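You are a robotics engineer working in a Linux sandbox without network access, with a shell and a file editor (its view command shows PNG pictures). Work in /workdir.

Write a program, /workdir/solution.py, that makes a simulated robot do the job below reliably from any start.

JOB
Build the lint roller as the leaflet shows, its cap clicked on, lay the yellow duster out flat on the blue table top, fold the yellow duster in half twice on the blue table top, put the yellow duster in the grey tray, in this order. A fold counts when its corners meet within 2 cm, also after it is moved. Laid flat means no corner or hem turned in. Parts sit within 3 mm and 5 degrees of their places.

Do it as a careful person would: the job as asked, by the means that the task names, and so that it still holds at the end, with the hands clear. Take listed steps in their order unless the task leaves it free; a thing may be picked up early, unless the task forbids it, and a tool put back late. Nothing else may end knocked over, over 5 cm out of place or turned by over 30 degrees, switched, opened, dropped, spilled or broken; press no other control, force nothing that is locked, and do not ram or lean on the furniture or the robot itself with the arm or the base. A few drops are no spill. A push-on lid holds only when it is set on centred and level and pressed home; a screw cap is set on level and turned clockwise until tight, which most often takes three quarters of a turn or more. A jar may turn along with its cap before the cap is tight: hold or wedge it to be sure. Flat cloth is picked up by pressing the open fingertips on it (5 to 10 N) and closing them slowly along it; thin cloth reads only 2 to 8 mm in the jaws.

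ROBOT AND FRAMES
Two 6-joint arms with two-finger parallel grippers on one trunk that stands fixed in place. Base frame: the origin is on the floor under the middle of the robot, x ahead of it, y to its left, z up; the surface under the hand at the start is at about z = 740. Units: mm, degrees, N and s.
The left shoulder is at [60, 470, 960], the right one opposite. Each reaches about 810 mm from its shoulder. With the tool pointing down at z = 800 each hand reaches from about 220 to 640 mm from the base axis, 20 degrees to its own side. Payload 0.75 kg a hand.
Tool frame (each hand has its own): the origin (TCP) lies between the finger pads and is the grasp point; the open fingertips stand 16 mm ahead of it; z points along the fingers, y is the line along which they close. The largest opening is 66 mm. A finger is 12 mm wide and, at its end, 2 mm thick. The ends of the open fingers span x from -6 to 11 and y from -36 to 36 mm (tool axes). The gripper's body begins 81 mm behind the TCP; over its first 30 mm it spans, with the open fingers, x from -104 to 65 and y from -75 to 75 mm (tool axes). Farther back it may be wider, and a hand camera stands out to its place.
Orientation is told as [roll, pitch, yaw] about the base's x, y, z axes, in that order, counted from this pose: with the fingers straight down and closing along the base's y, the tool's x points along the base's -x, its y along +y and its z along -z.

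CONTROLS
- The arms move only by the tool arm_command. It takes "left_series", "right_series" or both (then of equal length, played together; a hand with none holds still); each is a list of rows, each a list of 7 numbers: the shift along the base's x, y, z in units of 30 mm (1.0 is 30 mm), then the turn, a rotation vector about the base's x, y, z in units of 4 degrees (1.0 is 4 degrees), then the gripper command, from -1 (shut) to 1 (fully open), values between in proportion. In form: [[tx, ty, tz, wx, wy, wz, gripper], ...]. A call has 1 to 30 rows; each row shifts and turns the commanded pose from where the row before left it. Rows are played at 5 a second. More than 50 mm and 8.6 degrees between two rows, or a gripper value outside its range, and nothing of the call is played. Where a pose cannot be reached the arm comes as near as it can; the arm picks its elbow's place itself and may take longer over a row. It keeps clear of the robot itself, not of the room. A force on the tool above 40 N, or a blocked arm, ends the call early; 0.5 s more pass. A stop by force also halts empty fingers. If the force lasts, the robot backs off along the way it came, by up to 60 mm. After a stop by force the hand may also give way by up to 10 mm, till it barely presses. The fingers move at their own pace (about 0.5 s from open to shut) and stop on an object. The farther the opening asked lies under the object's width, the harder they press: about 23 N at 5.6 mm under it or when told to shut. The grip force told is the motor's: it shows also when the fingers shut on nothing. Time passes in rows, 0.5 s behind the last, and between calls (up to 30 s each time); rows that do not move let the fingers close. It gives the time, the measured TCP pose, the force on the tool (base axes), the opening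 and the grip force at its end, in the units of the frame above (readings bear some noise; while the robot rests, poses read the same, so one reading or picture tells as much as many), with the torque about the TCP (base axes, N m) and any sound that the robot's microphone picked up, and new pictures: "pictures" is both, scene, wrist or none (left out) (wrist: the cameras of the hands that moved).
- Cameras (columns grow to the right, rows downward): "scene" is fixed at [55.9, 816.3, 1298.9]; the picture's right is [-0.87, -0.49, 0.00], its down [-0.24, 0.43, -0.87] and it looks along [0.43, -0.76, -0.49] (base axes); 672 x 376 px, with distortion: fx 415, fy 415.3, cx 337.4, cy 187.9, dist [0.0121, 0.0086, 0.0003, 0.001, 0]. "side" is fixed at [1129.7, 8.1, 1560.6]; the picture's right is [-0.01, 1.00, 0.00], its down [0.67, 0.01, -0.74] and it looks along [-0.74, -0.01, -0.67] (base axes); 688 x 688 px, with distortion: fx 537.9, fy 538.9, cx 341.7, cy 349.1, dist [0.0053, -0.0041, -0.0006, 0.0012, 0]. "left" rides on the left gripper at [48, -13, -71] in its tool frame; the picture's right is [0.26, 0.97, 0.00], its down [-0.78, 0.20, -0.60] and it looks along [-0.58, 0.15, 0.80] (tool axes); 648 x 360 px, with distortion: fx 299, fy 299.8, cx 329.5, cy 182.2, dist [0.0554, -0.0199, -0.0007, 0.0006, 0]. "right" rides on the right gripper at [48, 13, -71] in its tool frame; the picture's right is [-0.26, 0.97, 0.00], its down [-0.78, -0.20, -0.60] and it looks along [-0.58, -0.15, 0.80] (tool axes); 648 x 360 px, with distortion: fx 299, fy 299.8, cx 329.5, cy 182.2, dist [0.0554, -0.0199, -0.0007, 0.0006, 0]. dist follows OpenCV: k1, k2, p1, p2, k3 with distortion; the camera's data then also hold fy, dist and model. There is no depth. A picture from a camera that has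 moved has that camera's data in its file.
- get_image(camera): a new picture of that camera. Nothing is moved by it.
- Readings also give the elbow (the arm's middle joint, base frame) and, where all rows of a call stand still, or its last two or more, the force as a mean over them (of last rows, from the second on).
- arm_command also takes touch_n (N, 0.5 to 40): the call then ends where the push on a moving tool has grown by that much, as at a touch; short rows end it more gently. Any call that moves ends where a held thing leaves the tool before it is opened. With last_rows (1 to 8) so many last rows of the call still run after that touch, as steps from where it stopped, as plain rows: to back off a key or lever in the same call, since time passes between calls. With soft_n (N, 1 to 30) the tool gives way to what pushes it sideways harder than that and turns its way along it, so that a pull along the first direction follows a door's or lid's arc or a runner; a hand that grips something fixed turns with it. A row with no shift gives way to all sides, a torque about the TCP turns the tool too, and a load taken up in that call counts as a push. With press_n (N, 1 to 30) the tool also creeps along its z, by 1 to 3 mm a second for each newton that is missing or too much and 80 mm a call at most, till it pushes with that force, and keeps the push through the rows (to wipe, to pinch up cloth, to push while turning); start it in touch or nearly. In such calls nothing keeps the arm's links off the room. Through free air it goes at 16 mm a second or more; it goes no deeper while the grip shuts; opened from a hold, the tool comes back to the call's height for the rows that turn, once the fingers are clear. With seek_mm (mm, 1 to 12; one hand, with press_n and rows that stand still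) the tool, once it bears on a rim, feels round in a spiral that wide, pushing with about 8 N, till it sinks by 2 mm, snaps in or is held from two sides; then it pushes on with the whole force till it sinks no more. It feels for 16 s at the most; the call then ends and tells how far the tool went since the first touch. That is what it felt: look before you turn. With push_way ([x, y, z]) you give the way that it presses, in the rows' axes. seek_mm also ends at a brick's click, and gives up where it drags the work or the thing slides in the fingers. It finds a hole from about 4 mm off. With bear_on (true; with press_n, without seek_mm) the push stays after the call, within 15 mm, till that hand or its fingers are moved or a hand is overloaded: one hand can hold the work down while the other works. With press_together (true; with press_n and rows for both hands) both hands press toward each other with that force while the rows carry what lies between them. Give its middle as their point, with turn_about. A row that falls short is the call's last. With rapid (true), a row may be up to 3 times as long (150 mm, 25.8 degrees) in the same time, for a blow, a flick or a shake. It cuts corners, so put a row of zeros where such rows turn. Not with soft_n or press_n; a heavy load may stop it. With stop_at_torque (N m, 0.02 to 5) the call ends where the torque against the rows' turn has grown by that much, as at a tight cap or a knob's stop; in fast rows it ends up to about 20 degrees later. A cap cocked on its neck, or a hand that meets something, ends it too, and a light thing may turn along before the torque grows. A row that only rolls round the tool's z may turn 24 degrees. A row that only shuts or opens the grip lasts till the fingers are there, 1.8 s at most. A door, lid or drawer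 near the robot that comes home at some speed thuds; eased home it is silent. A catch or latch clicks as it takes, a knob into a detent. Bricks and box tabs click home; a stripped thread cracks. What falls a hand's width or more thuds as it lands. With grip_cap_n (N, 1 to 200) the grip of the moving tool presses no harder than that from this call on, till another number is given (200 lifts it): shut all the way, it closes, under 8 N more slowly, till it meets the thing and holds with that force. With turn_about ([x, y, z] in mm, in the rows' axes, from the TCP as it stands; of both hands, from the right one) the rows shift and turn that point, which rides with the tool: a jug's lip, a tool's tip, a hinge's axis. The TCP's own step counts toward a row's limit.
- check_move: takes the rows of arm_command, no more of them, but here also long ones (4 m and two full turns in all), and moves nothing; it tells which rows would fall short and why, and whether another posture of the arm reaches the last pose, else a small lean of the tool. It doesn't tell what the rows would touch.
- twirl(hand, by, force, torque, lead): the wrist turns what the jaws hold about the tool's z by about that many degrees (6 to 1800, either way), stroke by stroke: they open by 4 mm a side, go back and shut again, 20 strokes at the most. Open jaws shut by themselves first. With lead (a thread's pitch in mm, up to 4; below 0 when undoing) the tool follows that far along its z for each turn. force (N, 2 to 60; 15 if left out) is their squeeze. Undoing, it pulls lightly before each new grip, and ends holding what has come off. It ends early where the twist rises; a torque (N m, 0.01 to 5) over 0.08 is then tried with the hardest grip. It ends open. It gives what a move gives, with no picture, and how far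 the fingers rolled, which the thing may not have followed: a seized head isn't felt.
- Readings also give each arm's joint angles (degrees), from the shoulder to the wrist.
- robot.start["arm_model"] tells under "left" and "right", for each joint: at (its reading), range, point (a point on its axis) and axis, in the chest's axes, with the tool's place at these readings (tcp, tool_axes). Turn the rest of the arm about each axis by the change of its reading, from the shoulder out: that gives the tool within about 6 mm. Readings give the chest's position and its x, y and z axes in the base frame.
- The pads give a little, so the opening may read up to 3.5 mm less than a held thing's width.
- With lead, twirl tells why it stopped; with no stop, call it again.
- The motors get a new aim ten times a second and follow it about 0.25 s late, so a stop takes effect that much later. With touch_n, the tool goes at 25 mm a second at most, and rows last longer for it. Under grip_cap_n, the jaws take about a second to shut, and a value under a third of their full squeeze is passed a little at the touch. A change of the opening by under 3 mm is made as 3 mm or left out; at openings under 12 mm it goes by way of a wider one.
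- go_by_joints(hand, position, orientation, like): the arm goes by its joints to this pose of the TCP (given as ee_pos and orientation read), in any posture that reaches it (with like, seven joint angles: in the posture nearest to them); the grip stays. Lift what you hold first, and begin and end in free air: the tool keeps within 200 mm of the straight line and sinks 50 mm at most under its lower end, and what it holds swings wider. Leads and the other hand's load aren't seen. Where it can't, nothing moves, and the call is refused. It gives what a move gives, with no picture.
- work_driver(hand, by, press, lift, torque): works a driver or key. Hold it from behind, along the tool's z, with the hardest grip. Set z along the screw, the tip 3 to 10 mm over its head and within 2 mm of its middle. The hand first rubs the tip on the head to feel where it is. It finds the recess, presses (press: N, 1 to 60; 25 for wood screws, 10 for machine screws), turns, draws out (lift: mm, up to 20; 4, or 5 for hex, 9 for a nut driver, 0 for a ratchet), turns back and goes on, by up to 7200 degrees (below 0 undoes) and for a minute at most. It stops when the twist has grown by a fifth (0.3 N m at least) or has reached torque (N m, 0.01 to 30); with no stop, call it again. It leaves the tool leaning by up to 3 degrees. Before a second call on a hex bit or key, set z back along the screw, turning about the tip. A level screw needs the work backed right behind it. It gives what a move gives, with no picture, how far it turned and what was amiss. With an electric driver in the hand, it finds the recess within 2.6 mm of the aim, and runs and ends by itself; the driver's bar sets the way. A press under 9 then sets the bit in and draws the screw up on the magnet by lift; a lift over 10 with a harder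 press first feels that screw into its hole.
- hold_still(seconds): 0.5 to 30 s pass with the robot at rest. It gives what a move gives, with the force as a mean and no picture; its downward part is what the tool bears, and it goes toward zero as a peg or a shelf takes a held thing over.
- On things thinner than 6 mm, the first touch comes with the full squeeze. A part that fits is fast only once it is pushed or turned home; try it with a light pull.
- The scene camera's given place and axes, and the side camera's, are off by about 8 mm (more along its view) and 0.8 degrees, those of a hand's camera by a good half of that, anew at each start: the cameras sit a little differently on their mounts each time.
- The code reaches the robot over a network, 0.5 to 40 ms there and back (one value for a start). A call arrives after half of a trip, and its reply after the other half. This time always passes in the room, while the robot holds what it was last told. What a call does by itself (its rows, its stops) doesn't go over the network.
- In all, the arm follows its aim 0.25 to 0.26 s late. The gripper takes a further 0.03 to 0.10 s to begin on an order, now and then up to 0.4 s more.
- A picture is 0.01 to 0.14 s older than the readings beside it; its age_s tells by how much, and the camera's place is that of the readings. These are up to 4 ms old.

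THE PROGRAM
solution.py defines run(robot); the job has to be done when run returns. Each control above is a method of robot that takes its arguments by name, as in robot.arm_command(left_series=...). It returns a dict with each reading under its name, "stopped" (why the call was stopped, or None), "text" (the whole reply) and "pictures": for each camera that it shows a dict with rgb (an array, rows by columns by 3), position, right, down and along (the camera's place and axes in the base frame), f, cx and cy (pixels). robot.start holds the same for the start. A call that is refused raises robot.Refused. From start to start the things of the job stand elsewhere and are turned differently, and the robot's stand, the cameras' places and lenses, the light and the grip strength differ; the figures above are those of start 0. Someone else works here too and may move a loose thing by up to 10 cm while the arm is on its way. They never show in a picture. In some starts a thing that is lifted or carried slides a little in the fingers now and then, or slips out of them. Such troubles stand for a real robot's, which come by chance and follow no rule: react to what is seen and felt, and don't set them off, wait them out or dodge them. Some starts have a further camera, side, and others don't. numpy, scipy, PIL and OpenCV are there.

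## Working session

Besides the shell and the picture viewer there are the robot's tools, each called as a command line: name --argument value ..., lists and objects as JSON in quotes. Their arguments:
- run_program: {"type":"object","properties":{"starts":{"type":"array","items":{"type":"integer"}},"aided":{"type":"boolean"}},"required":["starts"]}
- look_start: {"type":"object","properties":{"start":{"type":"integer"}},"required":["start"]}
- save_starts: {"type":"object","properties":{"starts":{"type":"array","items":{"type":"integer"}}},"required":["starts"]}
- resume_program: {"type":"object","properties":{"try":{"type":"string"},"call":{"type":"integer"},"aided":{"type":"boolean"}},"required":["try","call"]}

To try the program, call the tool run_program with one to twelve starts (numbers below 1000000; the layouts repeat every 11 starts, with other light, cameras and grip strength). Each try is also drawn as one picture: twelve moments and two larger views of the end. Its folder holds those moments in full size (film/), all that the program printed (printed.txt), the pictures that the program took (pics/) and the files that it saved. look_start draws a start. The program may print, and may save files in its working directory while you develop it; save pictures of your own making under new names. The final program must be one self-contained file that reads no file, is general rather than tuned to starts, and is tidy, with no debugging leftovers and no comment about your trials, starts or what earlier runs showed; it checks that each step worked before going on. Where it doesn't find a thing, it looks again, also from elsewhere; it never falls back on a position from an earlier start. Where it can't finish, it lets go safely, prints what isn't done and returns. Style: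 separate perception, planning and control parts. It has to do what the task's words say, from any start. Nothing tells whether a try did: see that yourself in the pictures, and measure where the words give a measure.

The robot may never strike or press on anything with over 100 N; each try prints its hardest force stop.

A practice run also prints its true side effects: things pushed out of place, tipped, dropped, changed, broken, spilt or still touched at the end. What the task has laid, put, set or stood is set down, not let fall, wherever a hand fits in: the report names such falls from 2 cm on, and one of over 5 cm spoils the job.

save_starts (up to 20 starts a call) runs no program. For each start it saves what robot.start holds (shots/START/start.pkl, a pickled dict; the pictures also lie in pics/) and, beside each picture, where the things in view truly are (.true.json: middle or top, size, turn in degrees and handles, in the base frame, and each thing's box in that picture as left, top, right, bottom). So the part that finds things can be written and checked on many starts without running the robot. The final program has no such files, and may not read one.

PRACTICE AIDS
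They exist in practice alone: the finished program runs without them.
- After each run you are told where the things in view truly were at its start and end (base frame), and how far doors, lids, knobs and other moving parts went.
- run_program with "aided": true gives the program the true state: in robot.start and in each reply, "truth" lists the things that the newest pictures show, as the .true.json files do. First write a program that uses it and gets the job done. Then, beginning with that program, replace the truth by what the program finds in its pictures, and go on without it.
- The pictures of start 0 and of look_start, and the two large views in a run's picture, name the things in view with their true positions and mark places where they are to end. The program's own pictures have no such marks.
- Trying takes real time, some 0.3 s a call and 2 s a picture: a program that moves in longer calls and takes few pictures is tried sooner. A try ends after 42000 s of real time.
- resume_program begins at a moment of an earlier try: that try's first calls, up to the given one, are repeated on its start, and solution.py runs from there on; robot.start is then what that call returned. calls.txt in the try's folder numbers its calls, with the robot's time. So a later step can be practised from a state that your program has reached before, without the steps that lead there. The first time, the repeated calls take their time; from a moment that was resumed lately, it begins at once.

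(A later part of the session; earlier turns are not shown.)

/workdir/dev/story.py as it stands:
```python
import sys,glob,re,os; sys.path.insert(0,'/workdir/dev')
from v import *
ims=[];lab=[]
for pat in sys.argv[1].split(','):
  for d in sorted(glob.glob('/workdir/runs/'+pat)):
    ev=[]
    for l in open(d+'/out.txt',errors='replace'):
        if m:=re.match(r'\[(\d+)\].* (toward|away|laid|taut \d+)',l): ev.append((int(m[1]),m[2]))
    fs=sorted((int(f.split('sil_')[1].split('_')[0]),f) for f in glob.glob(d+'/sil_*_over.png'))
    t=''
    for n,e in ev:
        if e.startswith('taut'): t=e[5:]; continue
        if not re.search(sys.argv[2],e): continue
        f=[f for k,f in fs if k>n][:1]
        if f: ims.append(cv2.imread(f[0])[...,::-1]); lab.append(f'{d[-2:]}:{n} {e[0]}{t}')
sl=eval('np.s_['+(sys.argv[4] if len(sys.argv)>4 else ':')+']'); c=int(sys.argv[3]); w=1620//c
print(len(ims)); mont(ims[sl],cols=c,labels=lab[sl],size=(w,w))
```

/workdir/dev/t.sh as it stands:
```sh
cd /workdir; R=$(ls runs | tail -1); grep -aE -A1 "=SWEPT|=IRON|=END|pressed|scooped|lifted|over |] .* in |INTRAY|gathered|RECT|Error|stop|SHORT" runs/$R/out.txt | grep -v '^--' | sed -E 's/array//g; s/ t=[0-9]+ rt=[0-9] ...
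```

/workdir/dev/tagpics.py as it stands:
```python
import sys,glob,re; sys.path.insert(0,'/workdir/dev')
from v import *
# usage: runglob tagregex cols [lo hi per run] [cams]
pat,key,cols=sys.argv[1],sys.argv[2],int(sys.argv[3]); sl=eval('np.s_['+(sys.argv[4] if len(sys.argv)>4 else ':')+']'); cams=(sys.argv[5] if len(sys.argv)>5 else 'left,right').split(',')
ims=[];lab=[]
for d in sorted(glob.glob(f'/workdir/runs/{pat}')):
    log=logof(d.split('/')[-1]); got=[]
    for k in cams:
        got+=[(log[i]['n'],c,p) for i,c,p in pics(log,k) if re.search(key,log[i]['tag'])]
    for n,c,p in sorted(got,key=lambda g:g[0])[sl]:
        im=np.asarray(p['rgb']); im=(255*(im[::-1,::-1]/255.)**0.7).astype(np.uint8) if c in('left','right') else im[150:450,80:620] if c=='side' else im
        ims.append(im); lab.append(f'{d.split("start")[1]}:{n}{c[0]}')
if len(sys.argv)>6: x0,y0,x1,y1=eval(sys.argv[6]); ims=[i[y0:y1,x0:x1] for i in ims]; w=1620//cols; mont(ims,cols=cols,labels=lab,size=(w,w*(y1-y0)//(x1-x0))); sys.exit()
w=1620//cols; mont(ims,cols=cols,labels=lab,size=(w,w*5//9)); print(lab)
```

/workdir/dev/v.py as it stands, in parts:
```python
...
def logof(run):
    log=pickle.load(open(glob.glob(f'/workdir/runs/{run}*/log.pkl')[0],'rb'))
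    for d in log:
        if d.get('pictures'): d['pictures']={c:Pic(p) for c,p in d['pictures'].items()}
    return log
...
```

```bash
cd /workdir && python3 dev/tagpics.py '122_*' 'take_packet/look$|take_packet/look/|put_in_tray/look/' 3 : right; sed -n 1,40p dev/v.py; python3 - <<'E'
import sys; sys.path.insert(0,'/workdir/dev')
from v import *
log=logof('122_start100')
print([ (x['n'],x['tag']) for x in log if 'packet' in x['tag'] or 'tray' in x['tag']][-90:])
E
```

```text
['100:884r', '100:892r', '100:896r', '101:1075r', '101:1083r', '101:1087r', '106:1413r', '106:1421r', '106:1425r', '107:994r', '107:1002r', '107:1006r', '108:1286r', '108:1294r', '108:1298r']
import pickle,cv2,numpy as np,glob,sys
class Pic(dict):
    def __getitem__(s,k):
        v=dict.__getitem__(s,k)
        return cv2.imdecode(v,1) if k=='rgb' and np.ndim(v)<3 else v
def logof(run):
    log=pickle.load(open(glob.glob(f'/workdir/runs/{run}*/log.pkl')[0],'rb'))
    for d in log:
        if d.get('pictures'): d['pictures']={c:Pic(p) for c,p in d['pictures'].items()}
    return log
def pics(log,cam=None):
    return [(i,c,p) for i,d in enumerate(log) for c,p in d.get('pictures',{}).items() if cam is None or c==cam or (isinstance(cam,tuple) and c in cam)]
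def mont(ims,name='m',cols=3,labels=None,size=None):
    ims=[np.ascontiguousarray(i).copy() for i in ims]
    if size is None: size=(ims[0].shape[1],ims[0].shape[0])
    ims=[cv2.resize(i,size,interpolation=cv2.INTER_AREA if i.shape[1]>size[0] else cv2.INTER_CUBIC) for i in ims]
    ims=[np.dstack([i]*3) if i.ndim==2 else i for i in ims]
    if labels is not None:
        for i,l in zip(ims,labels): cv2.putText(i,str(l),(5,20),0,0.6,(255,0,0),2)
    while len(ims)%cols: ims.append(np.zeros_like(ims[0]))
    m=np.vstack([np.hstack(ims[i:i+cols]) for i in range(0,len(ims),cols)])
    cv2.imwrite(f'/workdir/view/{name}.png',m[...,::-1])
def view_of(d,h):
    import sol
    a=sol.Arm(h); a.offsets=d['arms'][h][0]; a.mount=sol.Pose(*d['arms'][h][1])
    return sol.View(a,d['pictures'][h],d)
def draw(v,bodies,scale=3,crop=None,others=(),flats=False):
    import sol
    im=cv2.resize(v.rgb,None,fx=scale,fy=scale,interpolation=cv2.INTER_CUBIC)
    im=(255*(im/255.)**0.7).astype(np.uint8)
    for b,c in zip(bodies,[(255,0,0),(0,255,0),(0,0,255),(255,255,0),(255,0,255)]):
        p,_=sol.outline(v,b,others,flats)
        for u in v.project(b.pose.to_world(p)): cv2.circle(im,tuple(int(x) for x in (u+.5)*scale),1,c,-1)
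    im=im[::-1,::-1]
    if crop: im=im[crop[1]*scale:crop[3]*scale,crop[0]*scale:crop[2]*scale]
    return im
def ck(path):
    import sol
    st=pickle.load(open('/workdir/runs/'+path,'rb'))
    f=lambda x:(sol.Body(x[1],sol.Pose(*x[2])) if x[0]=='B' else sol.Pose(*x[1])) if isinstance(x,tuple) else x
[(850, 'main/do_job/put_in_tray/locate_tray/tour/look/play'), (851, 'main/do_job/put_in_tray/turn_packet/look_at_packet/look_at_rectangle/look_over/gaze/travel/play'), (852, 'main/do_job/put_in_tray/turn_packet/look_at_packet/look_at_rectangle/look_over/gaze/look/play'), (853, 'main/do_job/put_in_tray/turn_packet/look_at_packet/look_at_rectangle/look_over/gaze/travel/play'), (854, 'main/do_job/put_in_tray/turn_packet/look_at_packet/look_at_rectangle/look_over/gaze/look/play'), (855, 'main/do_job/put_in_tray/turn_packet/look_at_packet/look_at_rectangle/duster'), (856, 'main/do_job/put_in_tray/turn_packet/travel/play'), (857, 'main/do_job/put_in_tray/turn_packet/touch_down/move_all/play'), (858, 'main/do_job/put_in_tray/turn_packet/touch_down/move_all/play'), (859, 'main/do_job/put_in_tray/turn_packet/touch_down/settle/move/move_all/play'), (860, 'main/do_job/put_in_tray/turn_packet/touch_down/grip/play'), (861, 'main/do_job/put_in_tray/turn_packet/lead/play'), (862, 'main/do_job/put_in_tray/turn_packet/unload/move_all/play'), (863, 'main/do_job/put_in_tray/turn_packet/unload/move_all/play'), (864, 'main/do_job/put_in_tray/turn_packet/unload/move_all/play'), (865, 'main/do_job/put_in_tray/turn_packet/unload/move_all/play'), (866, 'main/do_job/put_in_tray/turn_packet/bring_to_height/lead/play'), (867, 'main/do_job/put_in_tray/take_packet/look_at_packet/look_at_rectangle/look_over/gaze/travel/play'), (868, 'main/do_job/put_in_tray/take_packet/look_at_packet/look_at_rectangle/look_over/gaze/look/play'),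 (869, 'main/do_job/put_in_tray/take_packet/look_at_packet/look_at_rectangle/look_over/gaze/travel/play'), (870, 'main/do_job/put_in_tray/take_packet/look_at_packet/look_at_rectangle/look_over/gaze/look/play'), (871, 'main/do_job/put_in_tray/take_packet/look_at_packet/look_at_rectangle/duster'), (872, 'main/do_job/put_in_tray/take_packet/travel/play'), (873, 'main/do_job/put_in_tray/take_packet/touch_down/move_all/play'), (874, 'main/do_job/put_in_tray/take_packet/touch_down/move_all/play'), (875, 'main/do_job/put_in_tray/take_packet/touch_down/settle/move/move_all/play'), (876, 'main/do_job/put_in_tray/take_packet/touch_down/settle/move/move_all/play'), (877, 'main/do_job/put_in_tray/take_packet/touch_down/settle/move/move_all/play'), (878, 'main/do_job/put_in_tray/take_packet/touch_down/grip/play'), (879, 'main/do_job/put_in_tray/take_packet/level/play'), (880, 'main/do_job/put_in_tray/take_packet/level/play'), (881, 'main/do_job/put_in_tray/take_packet/level/play'), (882, 'main/do_job/put_in_tray/take_packet/level/play'), (883, 'main/do_job/put_in_tray/take_packet/level/play'), (884, 'main/do_job/put_in_tray/take_packet/look/play'), (885, 'main/do_job/put_in_tray/take_packet/gaps/duster'), (886, 'main/do_job/put_in_tray/take_packet/gather/play'), (887, 'main/do_job/put_in_tray/take_packet/gather/grip/play'), (888, 'main/do_job/put_in_tray/take_packet/gather/unload/move_all/play'), (889, 'main/do_job/put_in_tray/take_packet/gather/unload/move_all/play'), (890, 'main/do_job/put_in_tray/take_packet/gather/unload/move_all/play'), (891, 'main/do_job/put_in_tray/take_packet/gather/unload/move_all/play'), (892, 'main/do_job/put_in_tray/take_packet/look/play'), (893, 'main/do_job/put_in_tray/take_packet/gaps/duster'), (894, 'main/do_job/put_in_tray/lead/play'), (895, 'main/do_job/put_in_tray/lead/play'),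 (896, 'main/do_job/put_in_tray/look/play'), (897, 'main/do_job/put_in_tray/gaps/duster'), (898, 'main/do_job/put_in_tray/sweep_off/move_all/play'), (899, 'main/do_job/put_in_tray/sweep_off/lead/play'), (900, 'main/do_job/put_in_tray/sweep_off/lead/play'), (901, 'main/do_job/put_in_tray/sweep_off/lead/play'), (902, 'main/do_job/put_in_tray/sweep_off/move_all/play'), (903, 'main/do_job/put_in_tray/gaps/duster'), (904, 'main/do_job/put_in_tray/iron/move_all/play'), (905, 'main/do_job/put_in_tray/iron/touch_down/move_all/play'), (906, 'main/do_job/put_in_tray/iron/touch_down/move_all/play'), (907, 'main/do_job/put_in_tray/iron/touch_down/settle/move/move_all/play'), (908, 'main/do_job/put_in_tray/iron/touch_down/grip/play'), (909, 'main/do_job/put_in_tray/iron/move_all/play'), (910, 'main/do_job/put_in_tray/iron/unload/move_all/play'), (911, 'main/do_job/put_in_tray/iron/unload/move_all/play'), (912, 'main/do_job/put_in_tray/iron/unload/move_all/play'), (913, 'main/do_job/put_in_tray/iron/unload/move_all/play'), (914, 'main/do_job/put_in_tray/iron/bring_to_height/lead/play'), (915, 'main/do_job/put_in_tray/iron/gaps/duster'), (916, 'main/do_job/put_in_tray/iron/move_all/play'), (917, 'main/do_job/put_in_tray/iron/touch_down/move_all/play'), (918, 'main/do_job/put_in_tray/iron/touch_down/move_all/play'), (919, 'main/do_job/put_in_tray/iron/touch_down/settle/move/move_all/play'), (920, 'main/do_job/put_in_tray/iron/touch_down/settle/move/move_all/play'), (921, 'main/do_job/put_in_tray/iron/touch_down/grip/play'), (922, 'main/do_job/put_in_tray/iron/move_all/play'), (923, 'main/do_job/put_in_tray/iron/unload/move_all/play'), (924, 'main/do_job/put_in_tray/iron/unload/move_all/play'), (925, 'main/do_job/put_in_tray/iron/unload/move_all/play'), (926, 'main/do_job/put_in_tray/iron/unload/move_all/play'),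 (927, 'main/do_job/put_in_tray/iron/bring_to_height/lead/play'), (928, 'main/do_job/put_in_tray/iron/gaps/duster'), (929, 'main/do_job/put_in_tray/look_at_rectangle/look_over/gaze/travel/play'), (930, 'main/do_job/put_in_tray/look_at_rectangle/look_over/gaze/look/play'), (931, 'main/do_job/put_in_tray/look_at_rectangle/look_over/gaze/travel/play'), (932, 'main/do_job/put_in_tray/look_at_rectangle/look_over/gaze/look/play'), (933, 'main/do_job/put_in_tray/look_at_rectangle/duster'), (935, 'main/do_job/locate_tray/tour/travel/play'), (936, 'main/do_job/locate_tray/tour/look/play'), (937, 'main/do_job/locate_tray/tour/travel/play'), (938, 'main/do_job/locate_tray/tour/look/play'), (939, 'main/do_job/locate_tray/tour/travel/play'), (940, 'main/do_job/locate_tray/tour/look/play')]
```

View /workdir/view/m.png

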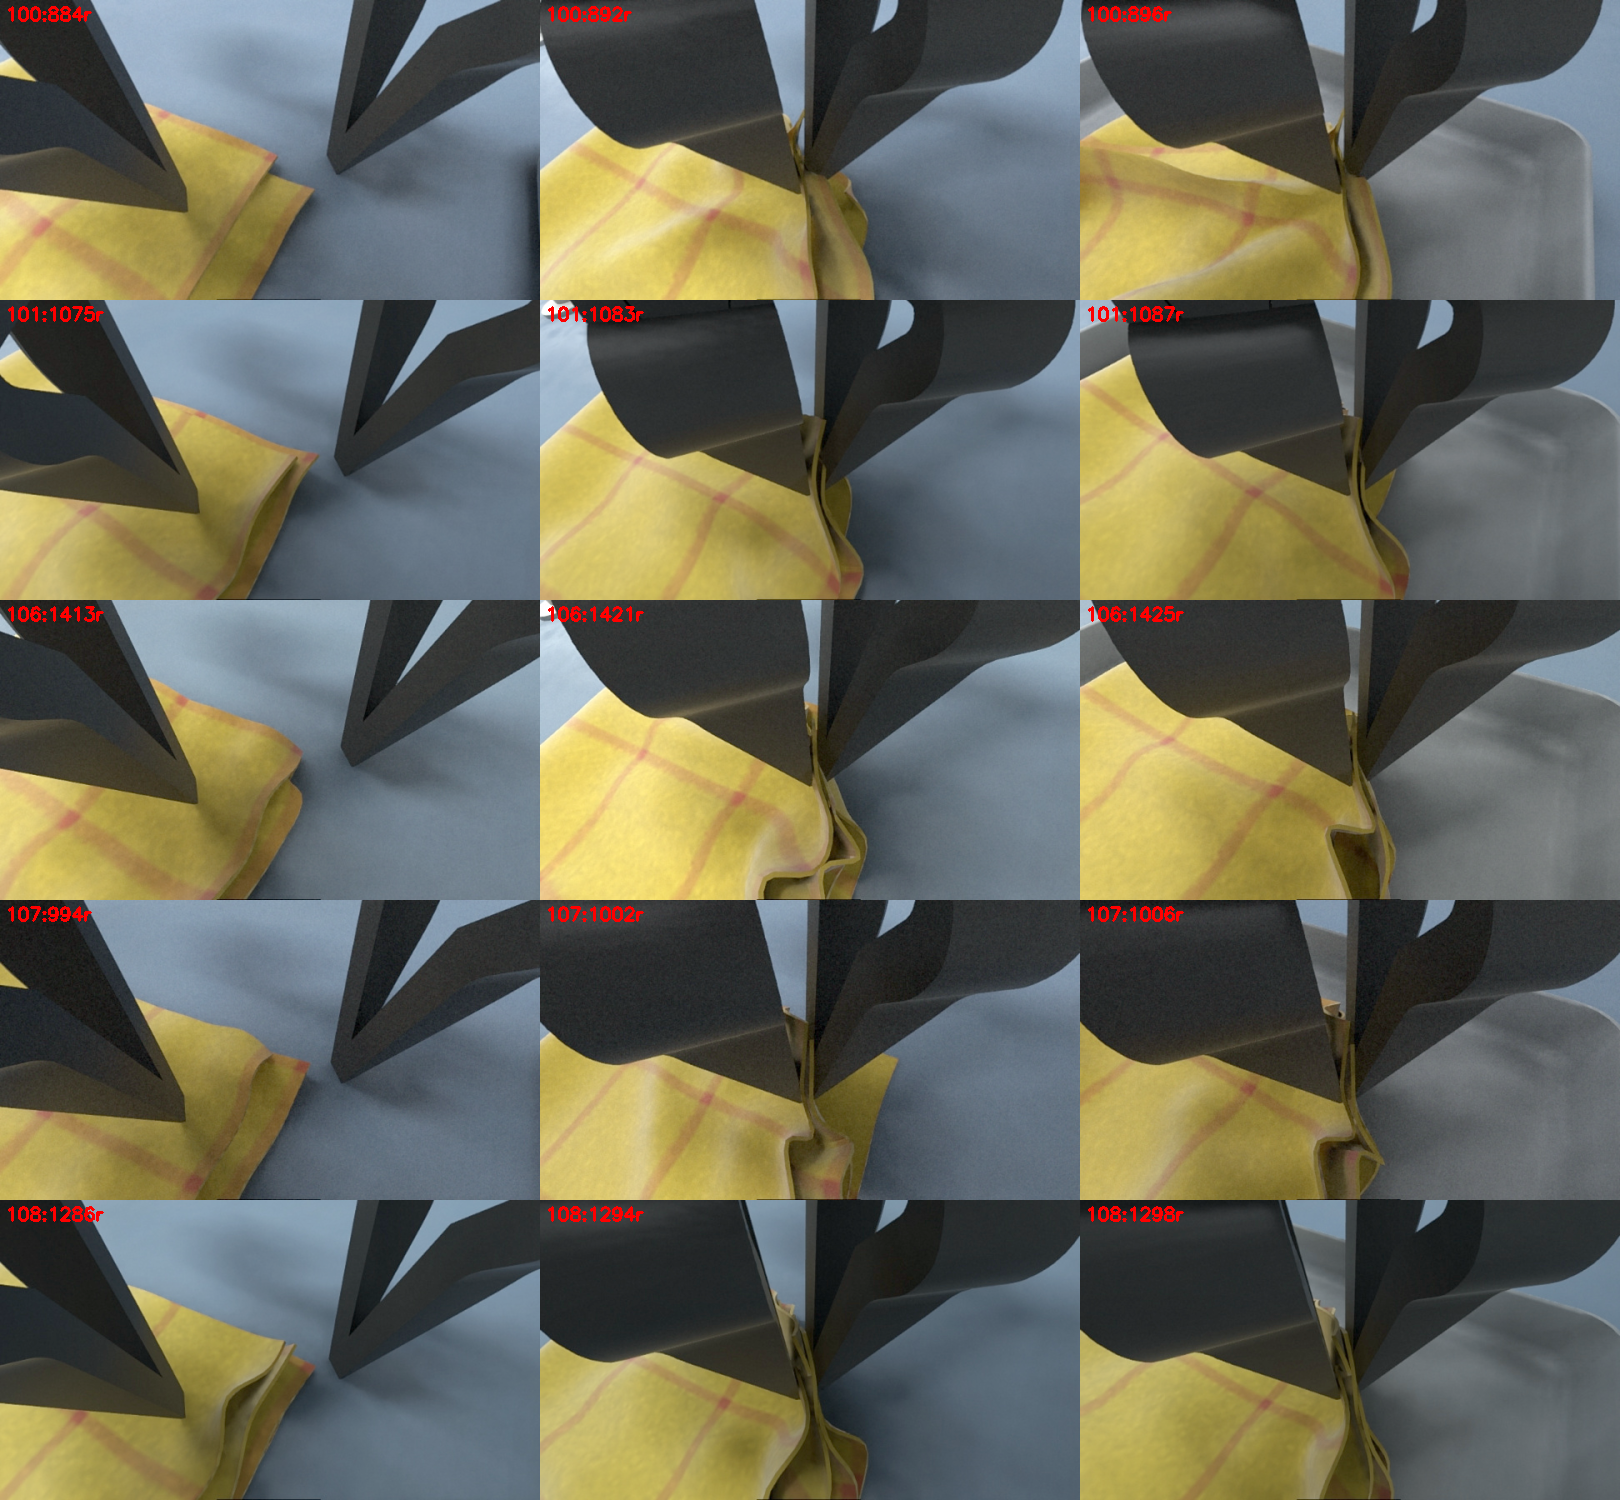

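```bash
cd /workdir && sed -n '/def sweep_off/,/The job as a whole/p' src_bak_118/j_folding.py; ls runs | tail -40 | tr '\n' ' '; for d in runs/10[7-9]_* runs/11[0-9]_* runs/12[01]_*; do if grep -aq "INTRAY" $d/out.txt; then echo "== $d"; grep -aE "GAPS|gathered|INTRAY|=FOLD2|RECT \(175" $d/out.txt | sed -n '/RECT (175/,/INTRAY/p' | sed -E 's/array//g; s/ t=[0-9]+ rt=[0-9]+//; s/rel .*//' | grep -v RECT | cut -c1-70 | tr '\n' ';' | cut -c1-600; echo; fi; done
```

```text
def sweep_off(rig, way, opening, length):
    """Let go of the standing flaps, and sweep them down over a length along a way."""
    starts = {hand: Pose(at_height(rig.tips(hand), TABLE_Z + SWEEP_HEIGHT), rig.pose(hand).R) for hand in HANDS}
    rig.move_all({hand: rig.pose(hand).shifted(at_height(opening / 2 * way, 0)) for hand in HANDS}, 3,
                 rest=0, opening=opening, gradually=True)
    [rig.look(h) for h in HANDS]; duster(rig,tag=f'opened {[rig.tips(h) for h in HANDS]}') #D
    for ahead in opening / 2 + np.arange(10, length + 1, 10):
        rig.lead({hand: [starts[hand].shifted(at_height(ahead * way, 0))] for hand in HANDS}, 4, rest=0)
    duster(rig,tag=f'swept {[rig.tips(h) for h in HANDS]}') #D
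    rig.move_all({hand: rig.pose(hand).shifted(50 * UP) for hand in HANDS}, 10, rest=0)


def turn_packet(rig, centre, goal, way):
    """Slide the folded duster to a place, and turn it so that its last fold, which faces the robot, faces a given way."""
    corners = look_at_rectangle(rig, centre, (CLOTH_SIZE / 2,) * 2, CLOTH_Z + 6)
    turn = wrap(heading(way) - heading(side_along(corners, toward(180))))
    stops = [stop(*corners.mean(0) + share * (goal - corners.mean(0)), TABLE_Z + 5, 20 + (share - 0.5) * turn)
             for share in np.linspace(0, 1, 5)]
    pose = tips_at(*stops[0])
    rig.travel("right", backed_off(pose, 50), opening=OPEN)
    touch_down(rig, {"right": pose}, 14)
    rig.lead({"right": stops[1:]}, 5, rest=0, **PRESS)
    rig.look('right',**PRESS) #D
    unload(rig, ["right"], PRESS)
    bring_to_height(rig, ["right"], 60)
    gaps(rig,'packet turned') #D


def put_in_tray(rig, centre):
    """Take the folded duster by its last fold, which holds all its layers, and draw it in over the tray's wall."""
    locate_tray(rig)
    tray = rig.scene.tray
    way = -tray.R[:2, 1]
    ready = tray.p[:2] - 275 * way
    turn_packet(rig, centre, ready, way)
    for _ in range(4):
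        corners = look_at_rectangle(rig, ready, (CLOTH_SIZE / 2,) * 2, CLOTH_Z + 6)
        inward = unit(side_along(corners, -way))
        pose = stance_at(rig, "right", corners[np.argsort(corners @ inward)[:2]].mean(0), inward, 4, heading(inward) - 90)
        rig.travel("right", pose.shifted(50 * UP), opening=EDGE_OPENINGS[4])
        touch_down(rig, {"right": pose}, 16)
        level(rig, "right")
        rig.look('right',**FIRM_PRESS) #D
        gather(rig, {"right": scooping(rig.pose("right"), inward, 4)}, FIRM_PRESS)
        rig.look('right'); gaps(rig,f'scooped {rig.width("right")}') #D
        # A thin grip holds only the outer layer, and would draw it off the others.
        if 5.5 < rig.width("right") < 20:
            break
        release(rig, ["right"])
    else:
        raise Setback("the folded duster can't be picked up")
    # The less the duster is bent on its way, the less its layers shift.
    first, last = rig.tips("right")[:2], tray.p[:2] + (CLOTH_SIZE / 4 - FLAPS[4] + 12) * way
    rig.lead({"right": [stop(*place, TABLE_Z + height, heading(way) + 90) for place, height in (
        (first + 12 * way, 25), (first + 40 * way, 49), (last - 110 * way, 46), (last - 60 * way, 37), (last, 20))]}, 10)
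    check_hold(rig, ["right"])
    gaps(rig,'in') #D
    release(rig, ["right"])
    corners = look_at_rectangle(rig, tray.p[:2], (CLOTH_SIZE / 2,) * 2, TRAY_FLOOR + 8)
    note('INTRAY',corners-tray.p[:2]); closeup(rig,'=END') #D
    if not rig.scene.in_tray(corners, 0):
        raise Setback("the duster doesn't lie within the tray")


# ======================================================================================
# The job as a whole
113_start79 113_start80 113_start81 113_start82 113_start83 113_start84 113_start85 113_start86 113_start87 114_start88 114_start89 114_start90 114_start91 114_start92 114_start93 114_start94 114_start95 114_start96 114_start97 114_start98 114_start99 115_start73 116_start73 117_start73 118_start73 119_start73 120_start73 121_start73 122_start100 122_start101 122_start102 122_start103 122_start104 122_start105 122_start106 122_start107 122_start108 122_start109 122_start110 122_start111 == runs/107_start68
[1257] GAPS [ 4.  8. 10. 11. 12. 16.];[1270] GAPS [ 4.  7.  9.  9. 12. 14.] ;[1275] GAPS [ 4.  7.  9.  9. 12. 14.];[1284]   gathered [10.8] [([ 436. , -167.8,  744. ])];[1290] GAPS [ 4.  9. 10. 10. 12. 18.] ;[1293] GAPS [ 3.  5.  5. 14. 15. 19.] ;[1300] GAPS [ 3.  5.  5. 13. 14. 18.];[1300] INTRAY [[-86.8 -78.7];

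== runs/113_start77
[1031] GAPS [ 4.  4.  5.  8.  9. 12.];[1046] GAPS [ 4.  4.  5.  8.  9. 13.] ;[1051] GAPS [ 4.  4.  5.  8.  9. 13.];[1060]   gathered [3.4] [([ 387.8, -162.4,  743.7])];[1066] GAPS [ 3.  5.  8. 14. 16. 21.] ;[1069] GAPS [ 2.  4.  6. 23. 25. 28.] ;[1076] GAPS [ 3.  3.  5. 23. 25. 28.];[1076] INTRAY [[ -79.1  -93.5];

== runs/113_start79
[1481] GAPS [ 5.  8.  8. 10. 15. 18.];[1494] GAPS [ 5.  7.  9.  9. 14. 17.] ;[1499] GAPS [ 5.  7.  9.  9. 14. 17.];[1508]   gathered [9.5] [([ 439. , -166.1,  744.5])];[1514] GAPS [ 4.  6.  7. 10. 15. 17.] ;[1517] GAPS [ 4.  6.  7.  8. 11. 15.] ;[1524] GAPS [ 3.  6.  7.  8. 10. 15.];[1524] INTRAY [[-86.  -79.1];

== runs/113_start82
[1374] GAPS [ 2.  4. 10. 11. 11. 13.];[1389] GAPS [ 3.  4. 10. 11. 13. 14.] ;[1394] GAPS [ 3.  4. 10. 11. 13. 14.];[1406]   gathered [4.6] [([ 346.9, -121.8,  743.7])];[1412] GAPS [ 4.  4.  9. 12. 13. 15.] ;[1415] GAPS [ 2.  5.  7. 18. 20. 24.] ;[1422] GAPS [ 2.  5.  7. 17. 19. 23.];[1422] INTRAY [[ -84.4  -99.4];

== runs/113_start84
[976] GAPS [ 3.  4.  7. 19. 20. 21.];[991] GAPS [ 3.  4.  7. 20. 21. 22.] ;[996] GAPS [ 3.  4.  7. 20. 21. 22.];[1009]   gathered [8.3] [([ 388.1, -263.8,  743.5])];[1015] GAPS [ 4.  4.  7. 19. 22. 22.] ;[1018] GAPS [ 7.  8. 10. 13. 21. 21.] ;[1025] GAPS [ 7.  8. 10. 13. 20. 21.];[1025] INTRAY [[-83.7 -82.8];

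== runs/113_start87
[1137] GAPS [  4.  78.  78. 120. 172. 174.];[1150] GAPS [  6.  78.  82. 124. 176. 182.] ;[1155] GAPS [  6.  78.  82. 124. 176. 182.];[1166]   gathered [11.2] [([ 404.1, -153.3,  746.2])];[1172] GAPS [ 14.  78.  88. 130. 181. 182.] ;[1175] GAPS [ 26.  79.  97. 130. 185. 188.] ;[1182] GAPS [ 24.  80.  97. 130. 185. 189.];[1182] INTRAY [[ -82.4  -81.9];

== runs/118_start73
[1011] GAPS [2. 4. 4. 6. 8. 9.];[1024] GAPS [3. 4. 4. 6. 6. 9.] ;[1029] GAPS [3. 4. 4. 6. 6. 9.];[1041]   gathered [13.3] [([ 390.6, -250.8,  742.6])];[1047] GAPS [ 2.  3.  4. 12. 13. 16.] ;[1050] GAPS [ 2. 13. 14. 19. 20. 33.] ;[1057] GAPS [ 3. 12. 14. 19. 21. 33.];[1057] INTRAY [[-84.5 -67. ];

== runs/120_start73
[1002] GAPS [2. 4. 4. 6. 8. 9.];[1016] GAPS [ 4.  4.  6.  9.  9. 13.] ;[1018]   gathered [4.4] [([399.4, -40. , 744.2])];[1024] GAPS [ 3.  7.  8.  9. 14. 16.] ;[1027] GAPS [ 3.  4.  5.  9. 11. 14.] ;[1030] GAPS [ 2.  4.  5.  8. 10. 12.] ;[1033] GAPS [ 2.  3.  4.  9. 10. 12.] ;[1036] GAPS [ 2.  4.  4.  8. 10. 12.] ;[1039] GAPS [ 2.  3.  4.  9. 11. 13.] ;[1046] GAPS [ 4.  4.  5.  7.  8. 11.] ;[1058] GAPS [4. 4. 4. 5. 7. 9.] ;[1070] GAPS [3. 4. 4. 4. 6. 8.] ;[1075] GAPS [3. 4. 4. 4. 6. 8.];[1075] INTRAY [[-74.  -96. ];

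== runs/121_start73
[1002] GAPS [2. 4. 4. 6. 8. 9.];[1019] GAPS [ 3.  4.  5.  6.  7. 10.];[1029] GAPS [ 4.  5.  6.  9.  9. 13.] ;[1031]   gathered [4.9] [([ 430.7, -270.9,  744.7])];[1037] GAPS [2. 3. 4. 5. 6. 8.] ;[1041] GAPS [2. 3. 6. 6. 7. 8.] ;[1047] GAPS [1. 3. 4. 5. 8. 8.] ;[1061] GAPS [3. 4. 4. 5. 6. 8.] ;[1074] GAPS [3. 4. 4. 5. 6. 8.] ;[1079] GAPS [3. 4. 4. 5. 6. 8.];[1079] INTRAY [[-84.0, -79.0], [89.0, -94.0], [103.0, 85.0], [-73.0, 9;
```

```bash
cd /workdir && python3 dev/seq.py '114_*' | cut -c1-330; python3 dev/seq.py '113_*' | cut -c1-330; python3 dev/story.py '122_*' 'toward|away' 9 :72
```

```text
114_start88 t372 t279 H345 t318 t294 H193 <the duster's hem doesn't lie open> |  t=836 rt=2779
114_start89 t370 t266 H353 t360 t271 H308 |  t=857 rt=3069
114_start90 t358 t272 H338 t371 t262 H345 |  t=824 rt=2643
114_start91 t370 t267 H352 t325 t238 H245 |  t=902 rt=2795
114_start92 t370 t258 H304 t308 t194 H275 |  t=791 rt=2588
114_start93 t369 t262 <the duster has slipped out of the fingers>
    t301 t277 H343 |  t=857 rt=2982
114_start94 t357 t241 H128 <the duster's hem doesn't lie open>
    t369 t227 H237 |  t=912 rt=3188
114_start95 t335 t372 H297 t370 t299 H346 |  t=910 rt=2902
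114_start96 t357 t253 H191 <the duster's hem doesn't lie open>
    t334 t258 H308 |  t=877 rt=2886
114_start97 t300 t363 H313 t305 t268 H349 |  t=862 rt=2793
114_start98 t371 t263 H278 t346 t289 H211 |  t=819 rt=2758
114_start99 t354 t255 H335 t371 t284 H346 |  t=834 rt=2777
113_start76 t330 t270 H250 t308 H316 t287 H342 r- l39 F(234 251 186 373|92|74) H358 t349 H394 t374 t271 H270 t376 <the duster doesn't come to lie flat.>
    t277 t203 <if time.time()-SPY[0].t0>LIMIT: raise Failure('dev time limit')>
    <<run_path>.Failure: dev time limit> |  t=1444 rt=4801
113_start77 t317 t186 H40 <the duster's hem doesn't lie open.>
    t371 t280 H320 t323 H310 t331 H352 r21 l27 F(347 354 354 350|5|4) r31 l26 ml-3.5 mr-3.8 
    =FOLD1@1268/3624 G4,7 r30 l32 ml-2.9 mr-1.2 
    =FOLD2@1472/4279 G,9,12 =w3.1 G16,21 
    =END@1554/4532 G25,28 |  t=1557 rt=4534
113_start78 t231 t291 H268 t287 H291 <a side of the duster stays turned in.>
    t374 t240 H265 t374 t232 H306 t369 t252 H274 <a side of the duster stays turned in.>
    t243 t271 H336 t365 <if time.time()-SPY[0].t0>LIMIT: raise Failure('dev time limit')>
    <<run_path>.Failure: dev time limit> |  t=1545 rt=4856
113_start79 t370 t273 H310 t370 t231 H125 <the duster's hem doesn't lie open.>
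    t370 t279 H294 t246 H335 t330 H321 t286 H360 r10 l- F(318 354 343 357|10|11) H347 t332 H346 r34 l30 F(346 354 345 357|11|8) r30 l33 ml-6.0 mr11.5 ml-1.5 mr7.7 ml-0.6 mr2.5 
    =FOLD1@1813/4976 G5,14 r27 l19 ml-10.6 mr-3.9 ml-4.6 mr1.7 
    =FOLD2@2022/5736 G15,18 =w7.9 G15,17 
    =END@2101/5931 G10,15 |  t=2104 rt=5934
113_start80  |  t=423 rt=528
113_start81 t372 t266 H280 t285 H240 <a side of the duster stays turned in.>
    t377 t267 H264 t235 H268 <a side of the duster stays turned in.>
    t376 t282 H305 t307 H312 <a side of the duster stays turned in.>
    t373 t319 H319 t265 H327 t320 <if time.time()-SPY[0].t0>LIMIT: raise Failure('dev time limit')>
    <<run_path>.Failure: dev time limit> |  t=1657 rt=4888
113_start82 t372 t256 H288 t260 H324 t296 H353 r30 l- F(350 350 348 353|24|6) H340 t338 H346 r- l17 F(340 340 354 356|21|23) H350 t339 H348 r29 l- F(339 348 316 356|19|6) H350 t321 H342 r- l25 F(345 351 350 354|19|14) H359 t345 H342 r30 l31 F(348 352 345 356|9|7) r28 l37 ml-8.0 mr-14.5 ml0.7 mr-1.3 
    =FOLD1@1754/4707 G8,13 r28 l23 ml-3.0 mr-4.3 
    =FOLD2@1953/5317 G11,13 =w3.8 G13,15 
    =END@2039/5539 G19,23 |  t=2042 rt=5542
113_start83  |  t=418 rt=525
113_start84 t371 t287 H345 r24 l33 F(324 357 320 354|6|8) H356 t328 H352 r23 l26 F(354 356 350 353|8|4) r25 l27 ml1.2 mr-3.1 
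    =FOLD1@1053/2569 G4,9 r32 l32 ml-1.8 mr8.1 ml-2.5 mr4.1 ml4.3 mr2.0 ml-1.3 mr-1.8 
    =FOLD2@1312/3653 G20,21 =w6.8 G22,22 
    =END@1401/3875 G20,21 |  t=1404 rt=3877
113_start85 t297 t348 H251 t321 H311 t372 t214 H152 <the duster's hem doesn't lie open.>
    t361 t241 H237 t372 t344 H312 t314 H292 <a side of the duster stays turned in.>
    t372 t278 H308 t294 H351 r30 l21 F(349 354 351 355|19|8) H348 t333 <if time.time()-SPY[0].t0>LIMIT: raise Failure('dev time limit')>
    <<run_path>.Failure: dev time limit> |  t=1732 rt=5228
113_start86 t325 t315 H324 t287 H276 t366 t253 H287 <a side of the duster stays turned in.>
    t371 t302 H246 t239 H266 <a side of the duster stays turned in.>
    t274 t220 H210 t198 H216 <a side of the duster stays turned in.>
    t372 t263 <if time.time()-SPY[0].t0>LIMIT: raise Failure('dev time limit')>
    <<run_path>.Failure: dev time limit> |  t=1750 rt=5137
113_start87 t370 t276 H153 <the duster's hem doesn't lie open.>
    t371 t284 H226 t245 H279 t326 H339 r29 l28 F(348 351 353 355|8|6) r30 l31 ml12.0 mr-22.1 ml9.5 mr40.9 ml1.7 mr6.5 ml3.3 mr2.0 
    =FOLD1@1303/3503 G52,75 r24 l- ml-14.4 mr-6.1 ml-3.2 mr-0.3 
    =FOLD2@1515/4293 G78,78 =w10.1 G78,88 
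    =END@1596/4546 G80,97 |  t=1599 rt=4548
69
```

View /workdir/view/m.png

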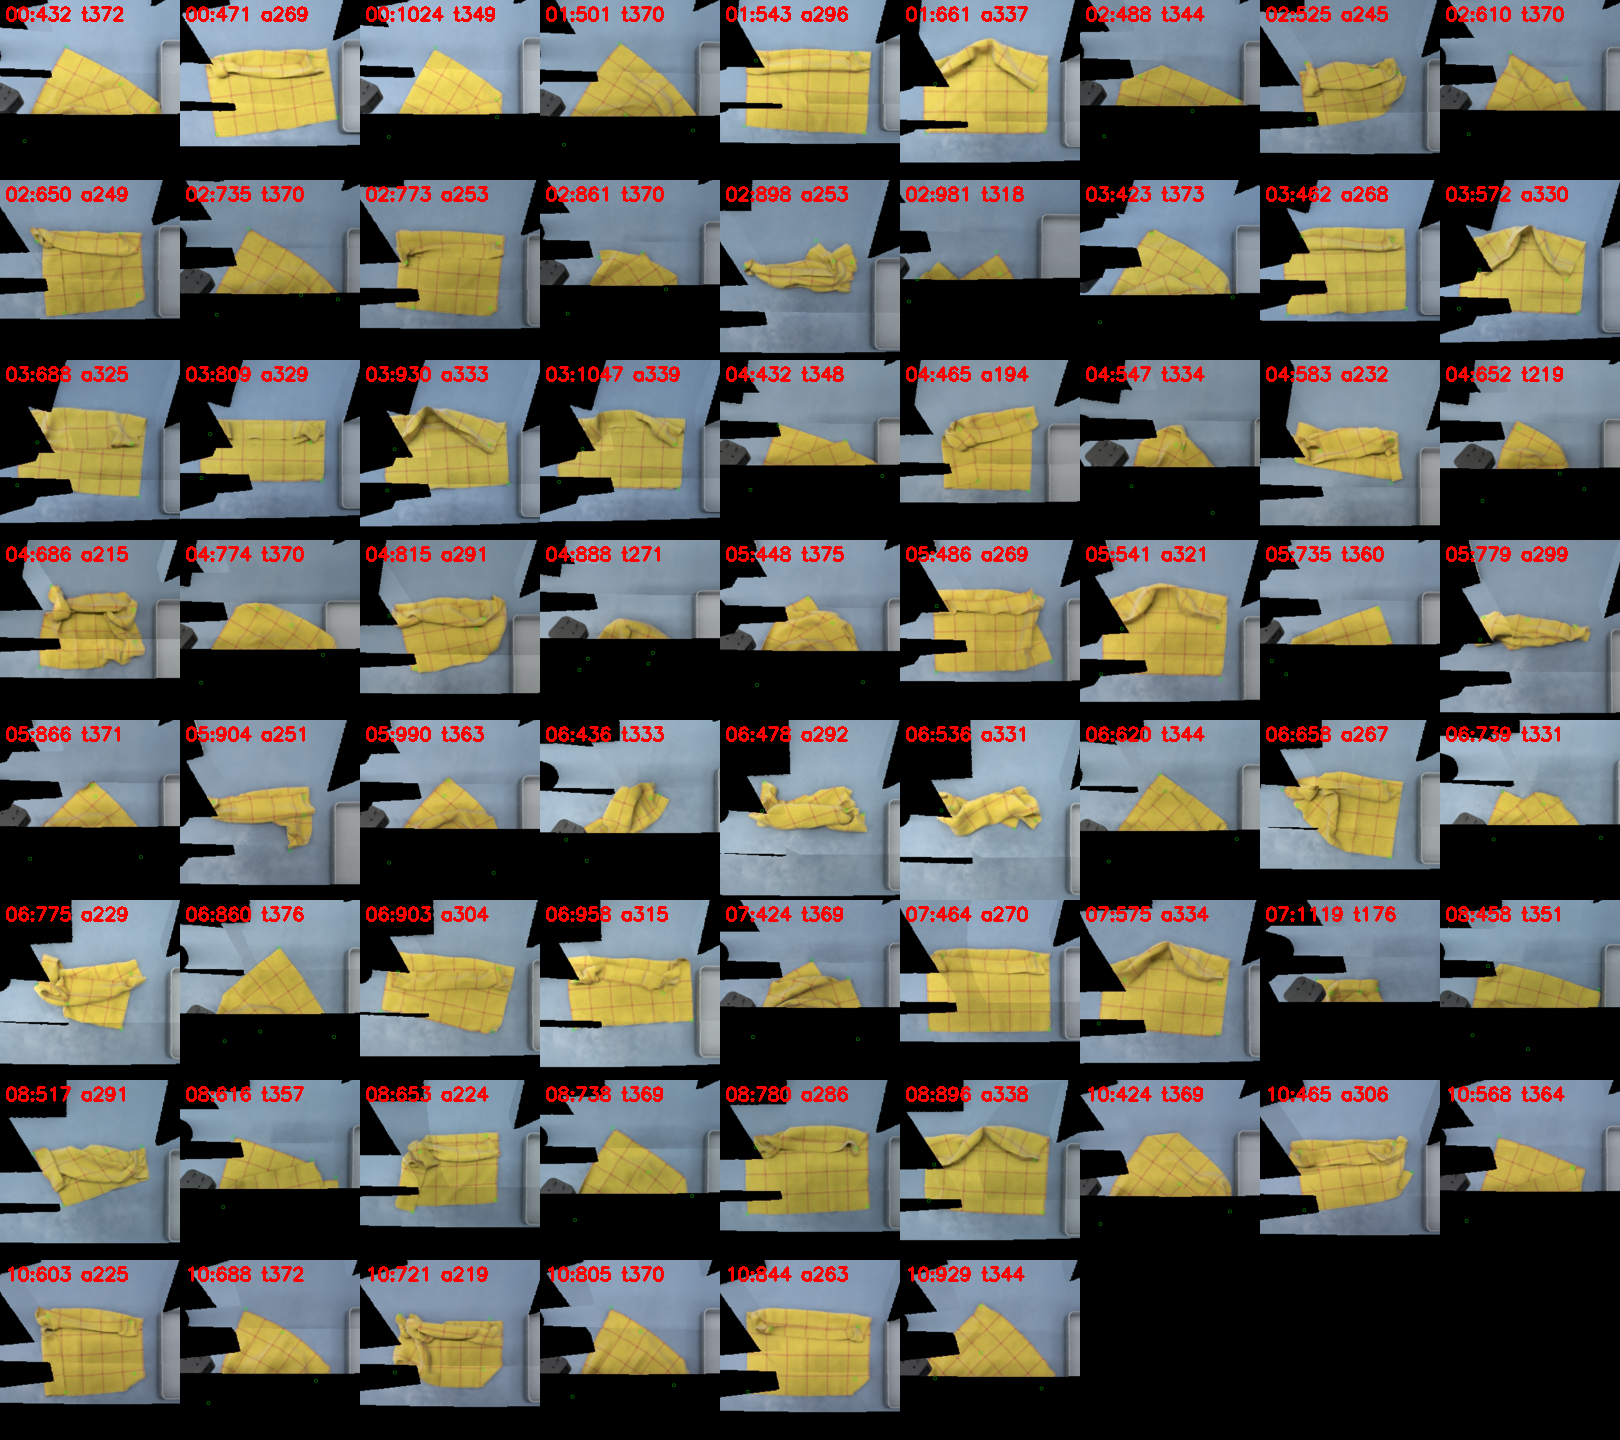

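```bash
cd /workdir && cat build.py | head -120; python3 - <<'E'
import sys; sys.path.insert(0,'/workdir/dev')
from v import *
log=logof('122_start101')
print({k:(v if k not in('pictures',) else '...') for k,v in log[700].items()})
E
sed -n 700,705p runs/122_start101/calls.txt | cut -c1-200; ls runs/122_start101 | head -5; ls
```

```text
import glob,sys
src=''.join(open(f).read() for f in sorted(glob.glob('/workdir/src/[a-z]_*.py')))
open('/workdir/dev/sol.py','w').write(src)
if len(sys.argv)>1:
    if sys.argv[1]=='final': src=''.join(l for l in src.splitlines(True) if not l.rstrip().endswith('#D'))
    extra='' if sys.argv[1]=='final' else open('/workdir/dev/hooks.py').read()+(open(sys.argv[1]).read() if sys.argv[1]!='dev' else '')
    open('/workdir/solution.py','w').write(src+extra)
{'stopped': None, 'taken': '', 'truth': [{'name': 'roller cover', 'centre': [539.0, 226.0, 903.0], 'size': [55.0, 55.0, 125.0], 'yaw': 119.0, 'tilt': 0, 'foot_top_z': [841.0, 966.0]}, {'name': 'yellow duster', 'centre': [492.0, -51.0, 747.0], 'corners': [[566.0, -224.0, 757.0], [539.0, 126.0, 749.0], [354.0, 116.0, 741.0], [382.0, -218.0, 748.0]], 'top_z': 783.0, 'own_corners': [[354.0, 116.0, 741.0], [381.0, -212.0, 761.0], [472.0, -185.0, 745.0], [494.0, 93.0, 743.0]], 'lies_open': 0.63}, {'name': 'blue table top', 'top': [610.0, -45.0, 740.0], 'size': [1250.0, 700.0], 'yaw': -90.0}, {'name': 'tray', 'top': [440.0, -390.0, 744.0], 'size': [238.0, 238.0], 'yaw': -90.0}, {'name': 'grey tray', 'centre': [440.0, -390.0, 755.0], 'size': [250.0, 250.0, 30.0], 'yaw': -90.0, 'tilt': 0, 'foot_top_z': [740.0, 770.0]}, {'name': 'lint roller handle', 'centre': [540.0, 225.0, 849.0], 'size': [56.0, 56.0, 207.0], 'yaw': -89.0, 'tilt': 0, 'foot_top_z': [746.0, 953.0]}], 'pictures': '...', 'call': 'get_image',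 'n': 700, 'kw': {'camera': 'side'}, 'tag': 'lay_flat/take_edge/take_corner/duster', 'arms': {'left': (array([ 1.6,  0.2, -0.2, -3. , -1.6, -3.8]), (array([ 49.6, -19.3, -81.9]), array([[ 0.3, -0.8, -0.6],
       [ 1. ,  0.2,  0.2],
       [-0. , -0.6,  0.8]]))), 'right': (array([-0.2, -0.1, -0.2, -0.3,  0.8,  3.7]), (array([ 49.6,  14.3, -73.4]), array([[-0.3, -0.8, -0.6],
       [ 1. , -0.2, -0.1],
       [-0. , -0.6,  0.8]])))}}
700 934.4 s get_image
701 938.6 s arm_command
702 939.5 s arm_command
703 940.3 s arm_command
704 941.0 s arm_command
705 941.8 s arm_command
calls.txt
ck_cap.pkl
ck_cover.pkl
ck_drum.pkl
ck_flat.pkl
build.py
dev
lay.sh
mk.sh
pics
runs
shots
solution.py
src
src_bak_020
src_bak_023
src_bak_036
src_bak_049
src_bak_066
src_bak_067
src_bak_073
src_bak_081
src_bak_087
src_bak_095
src_bak_104
src_bak_107
src_bak_110
src_bak_113
src_bak_118
src_bak_121
start0
tools_mont.py
view
```

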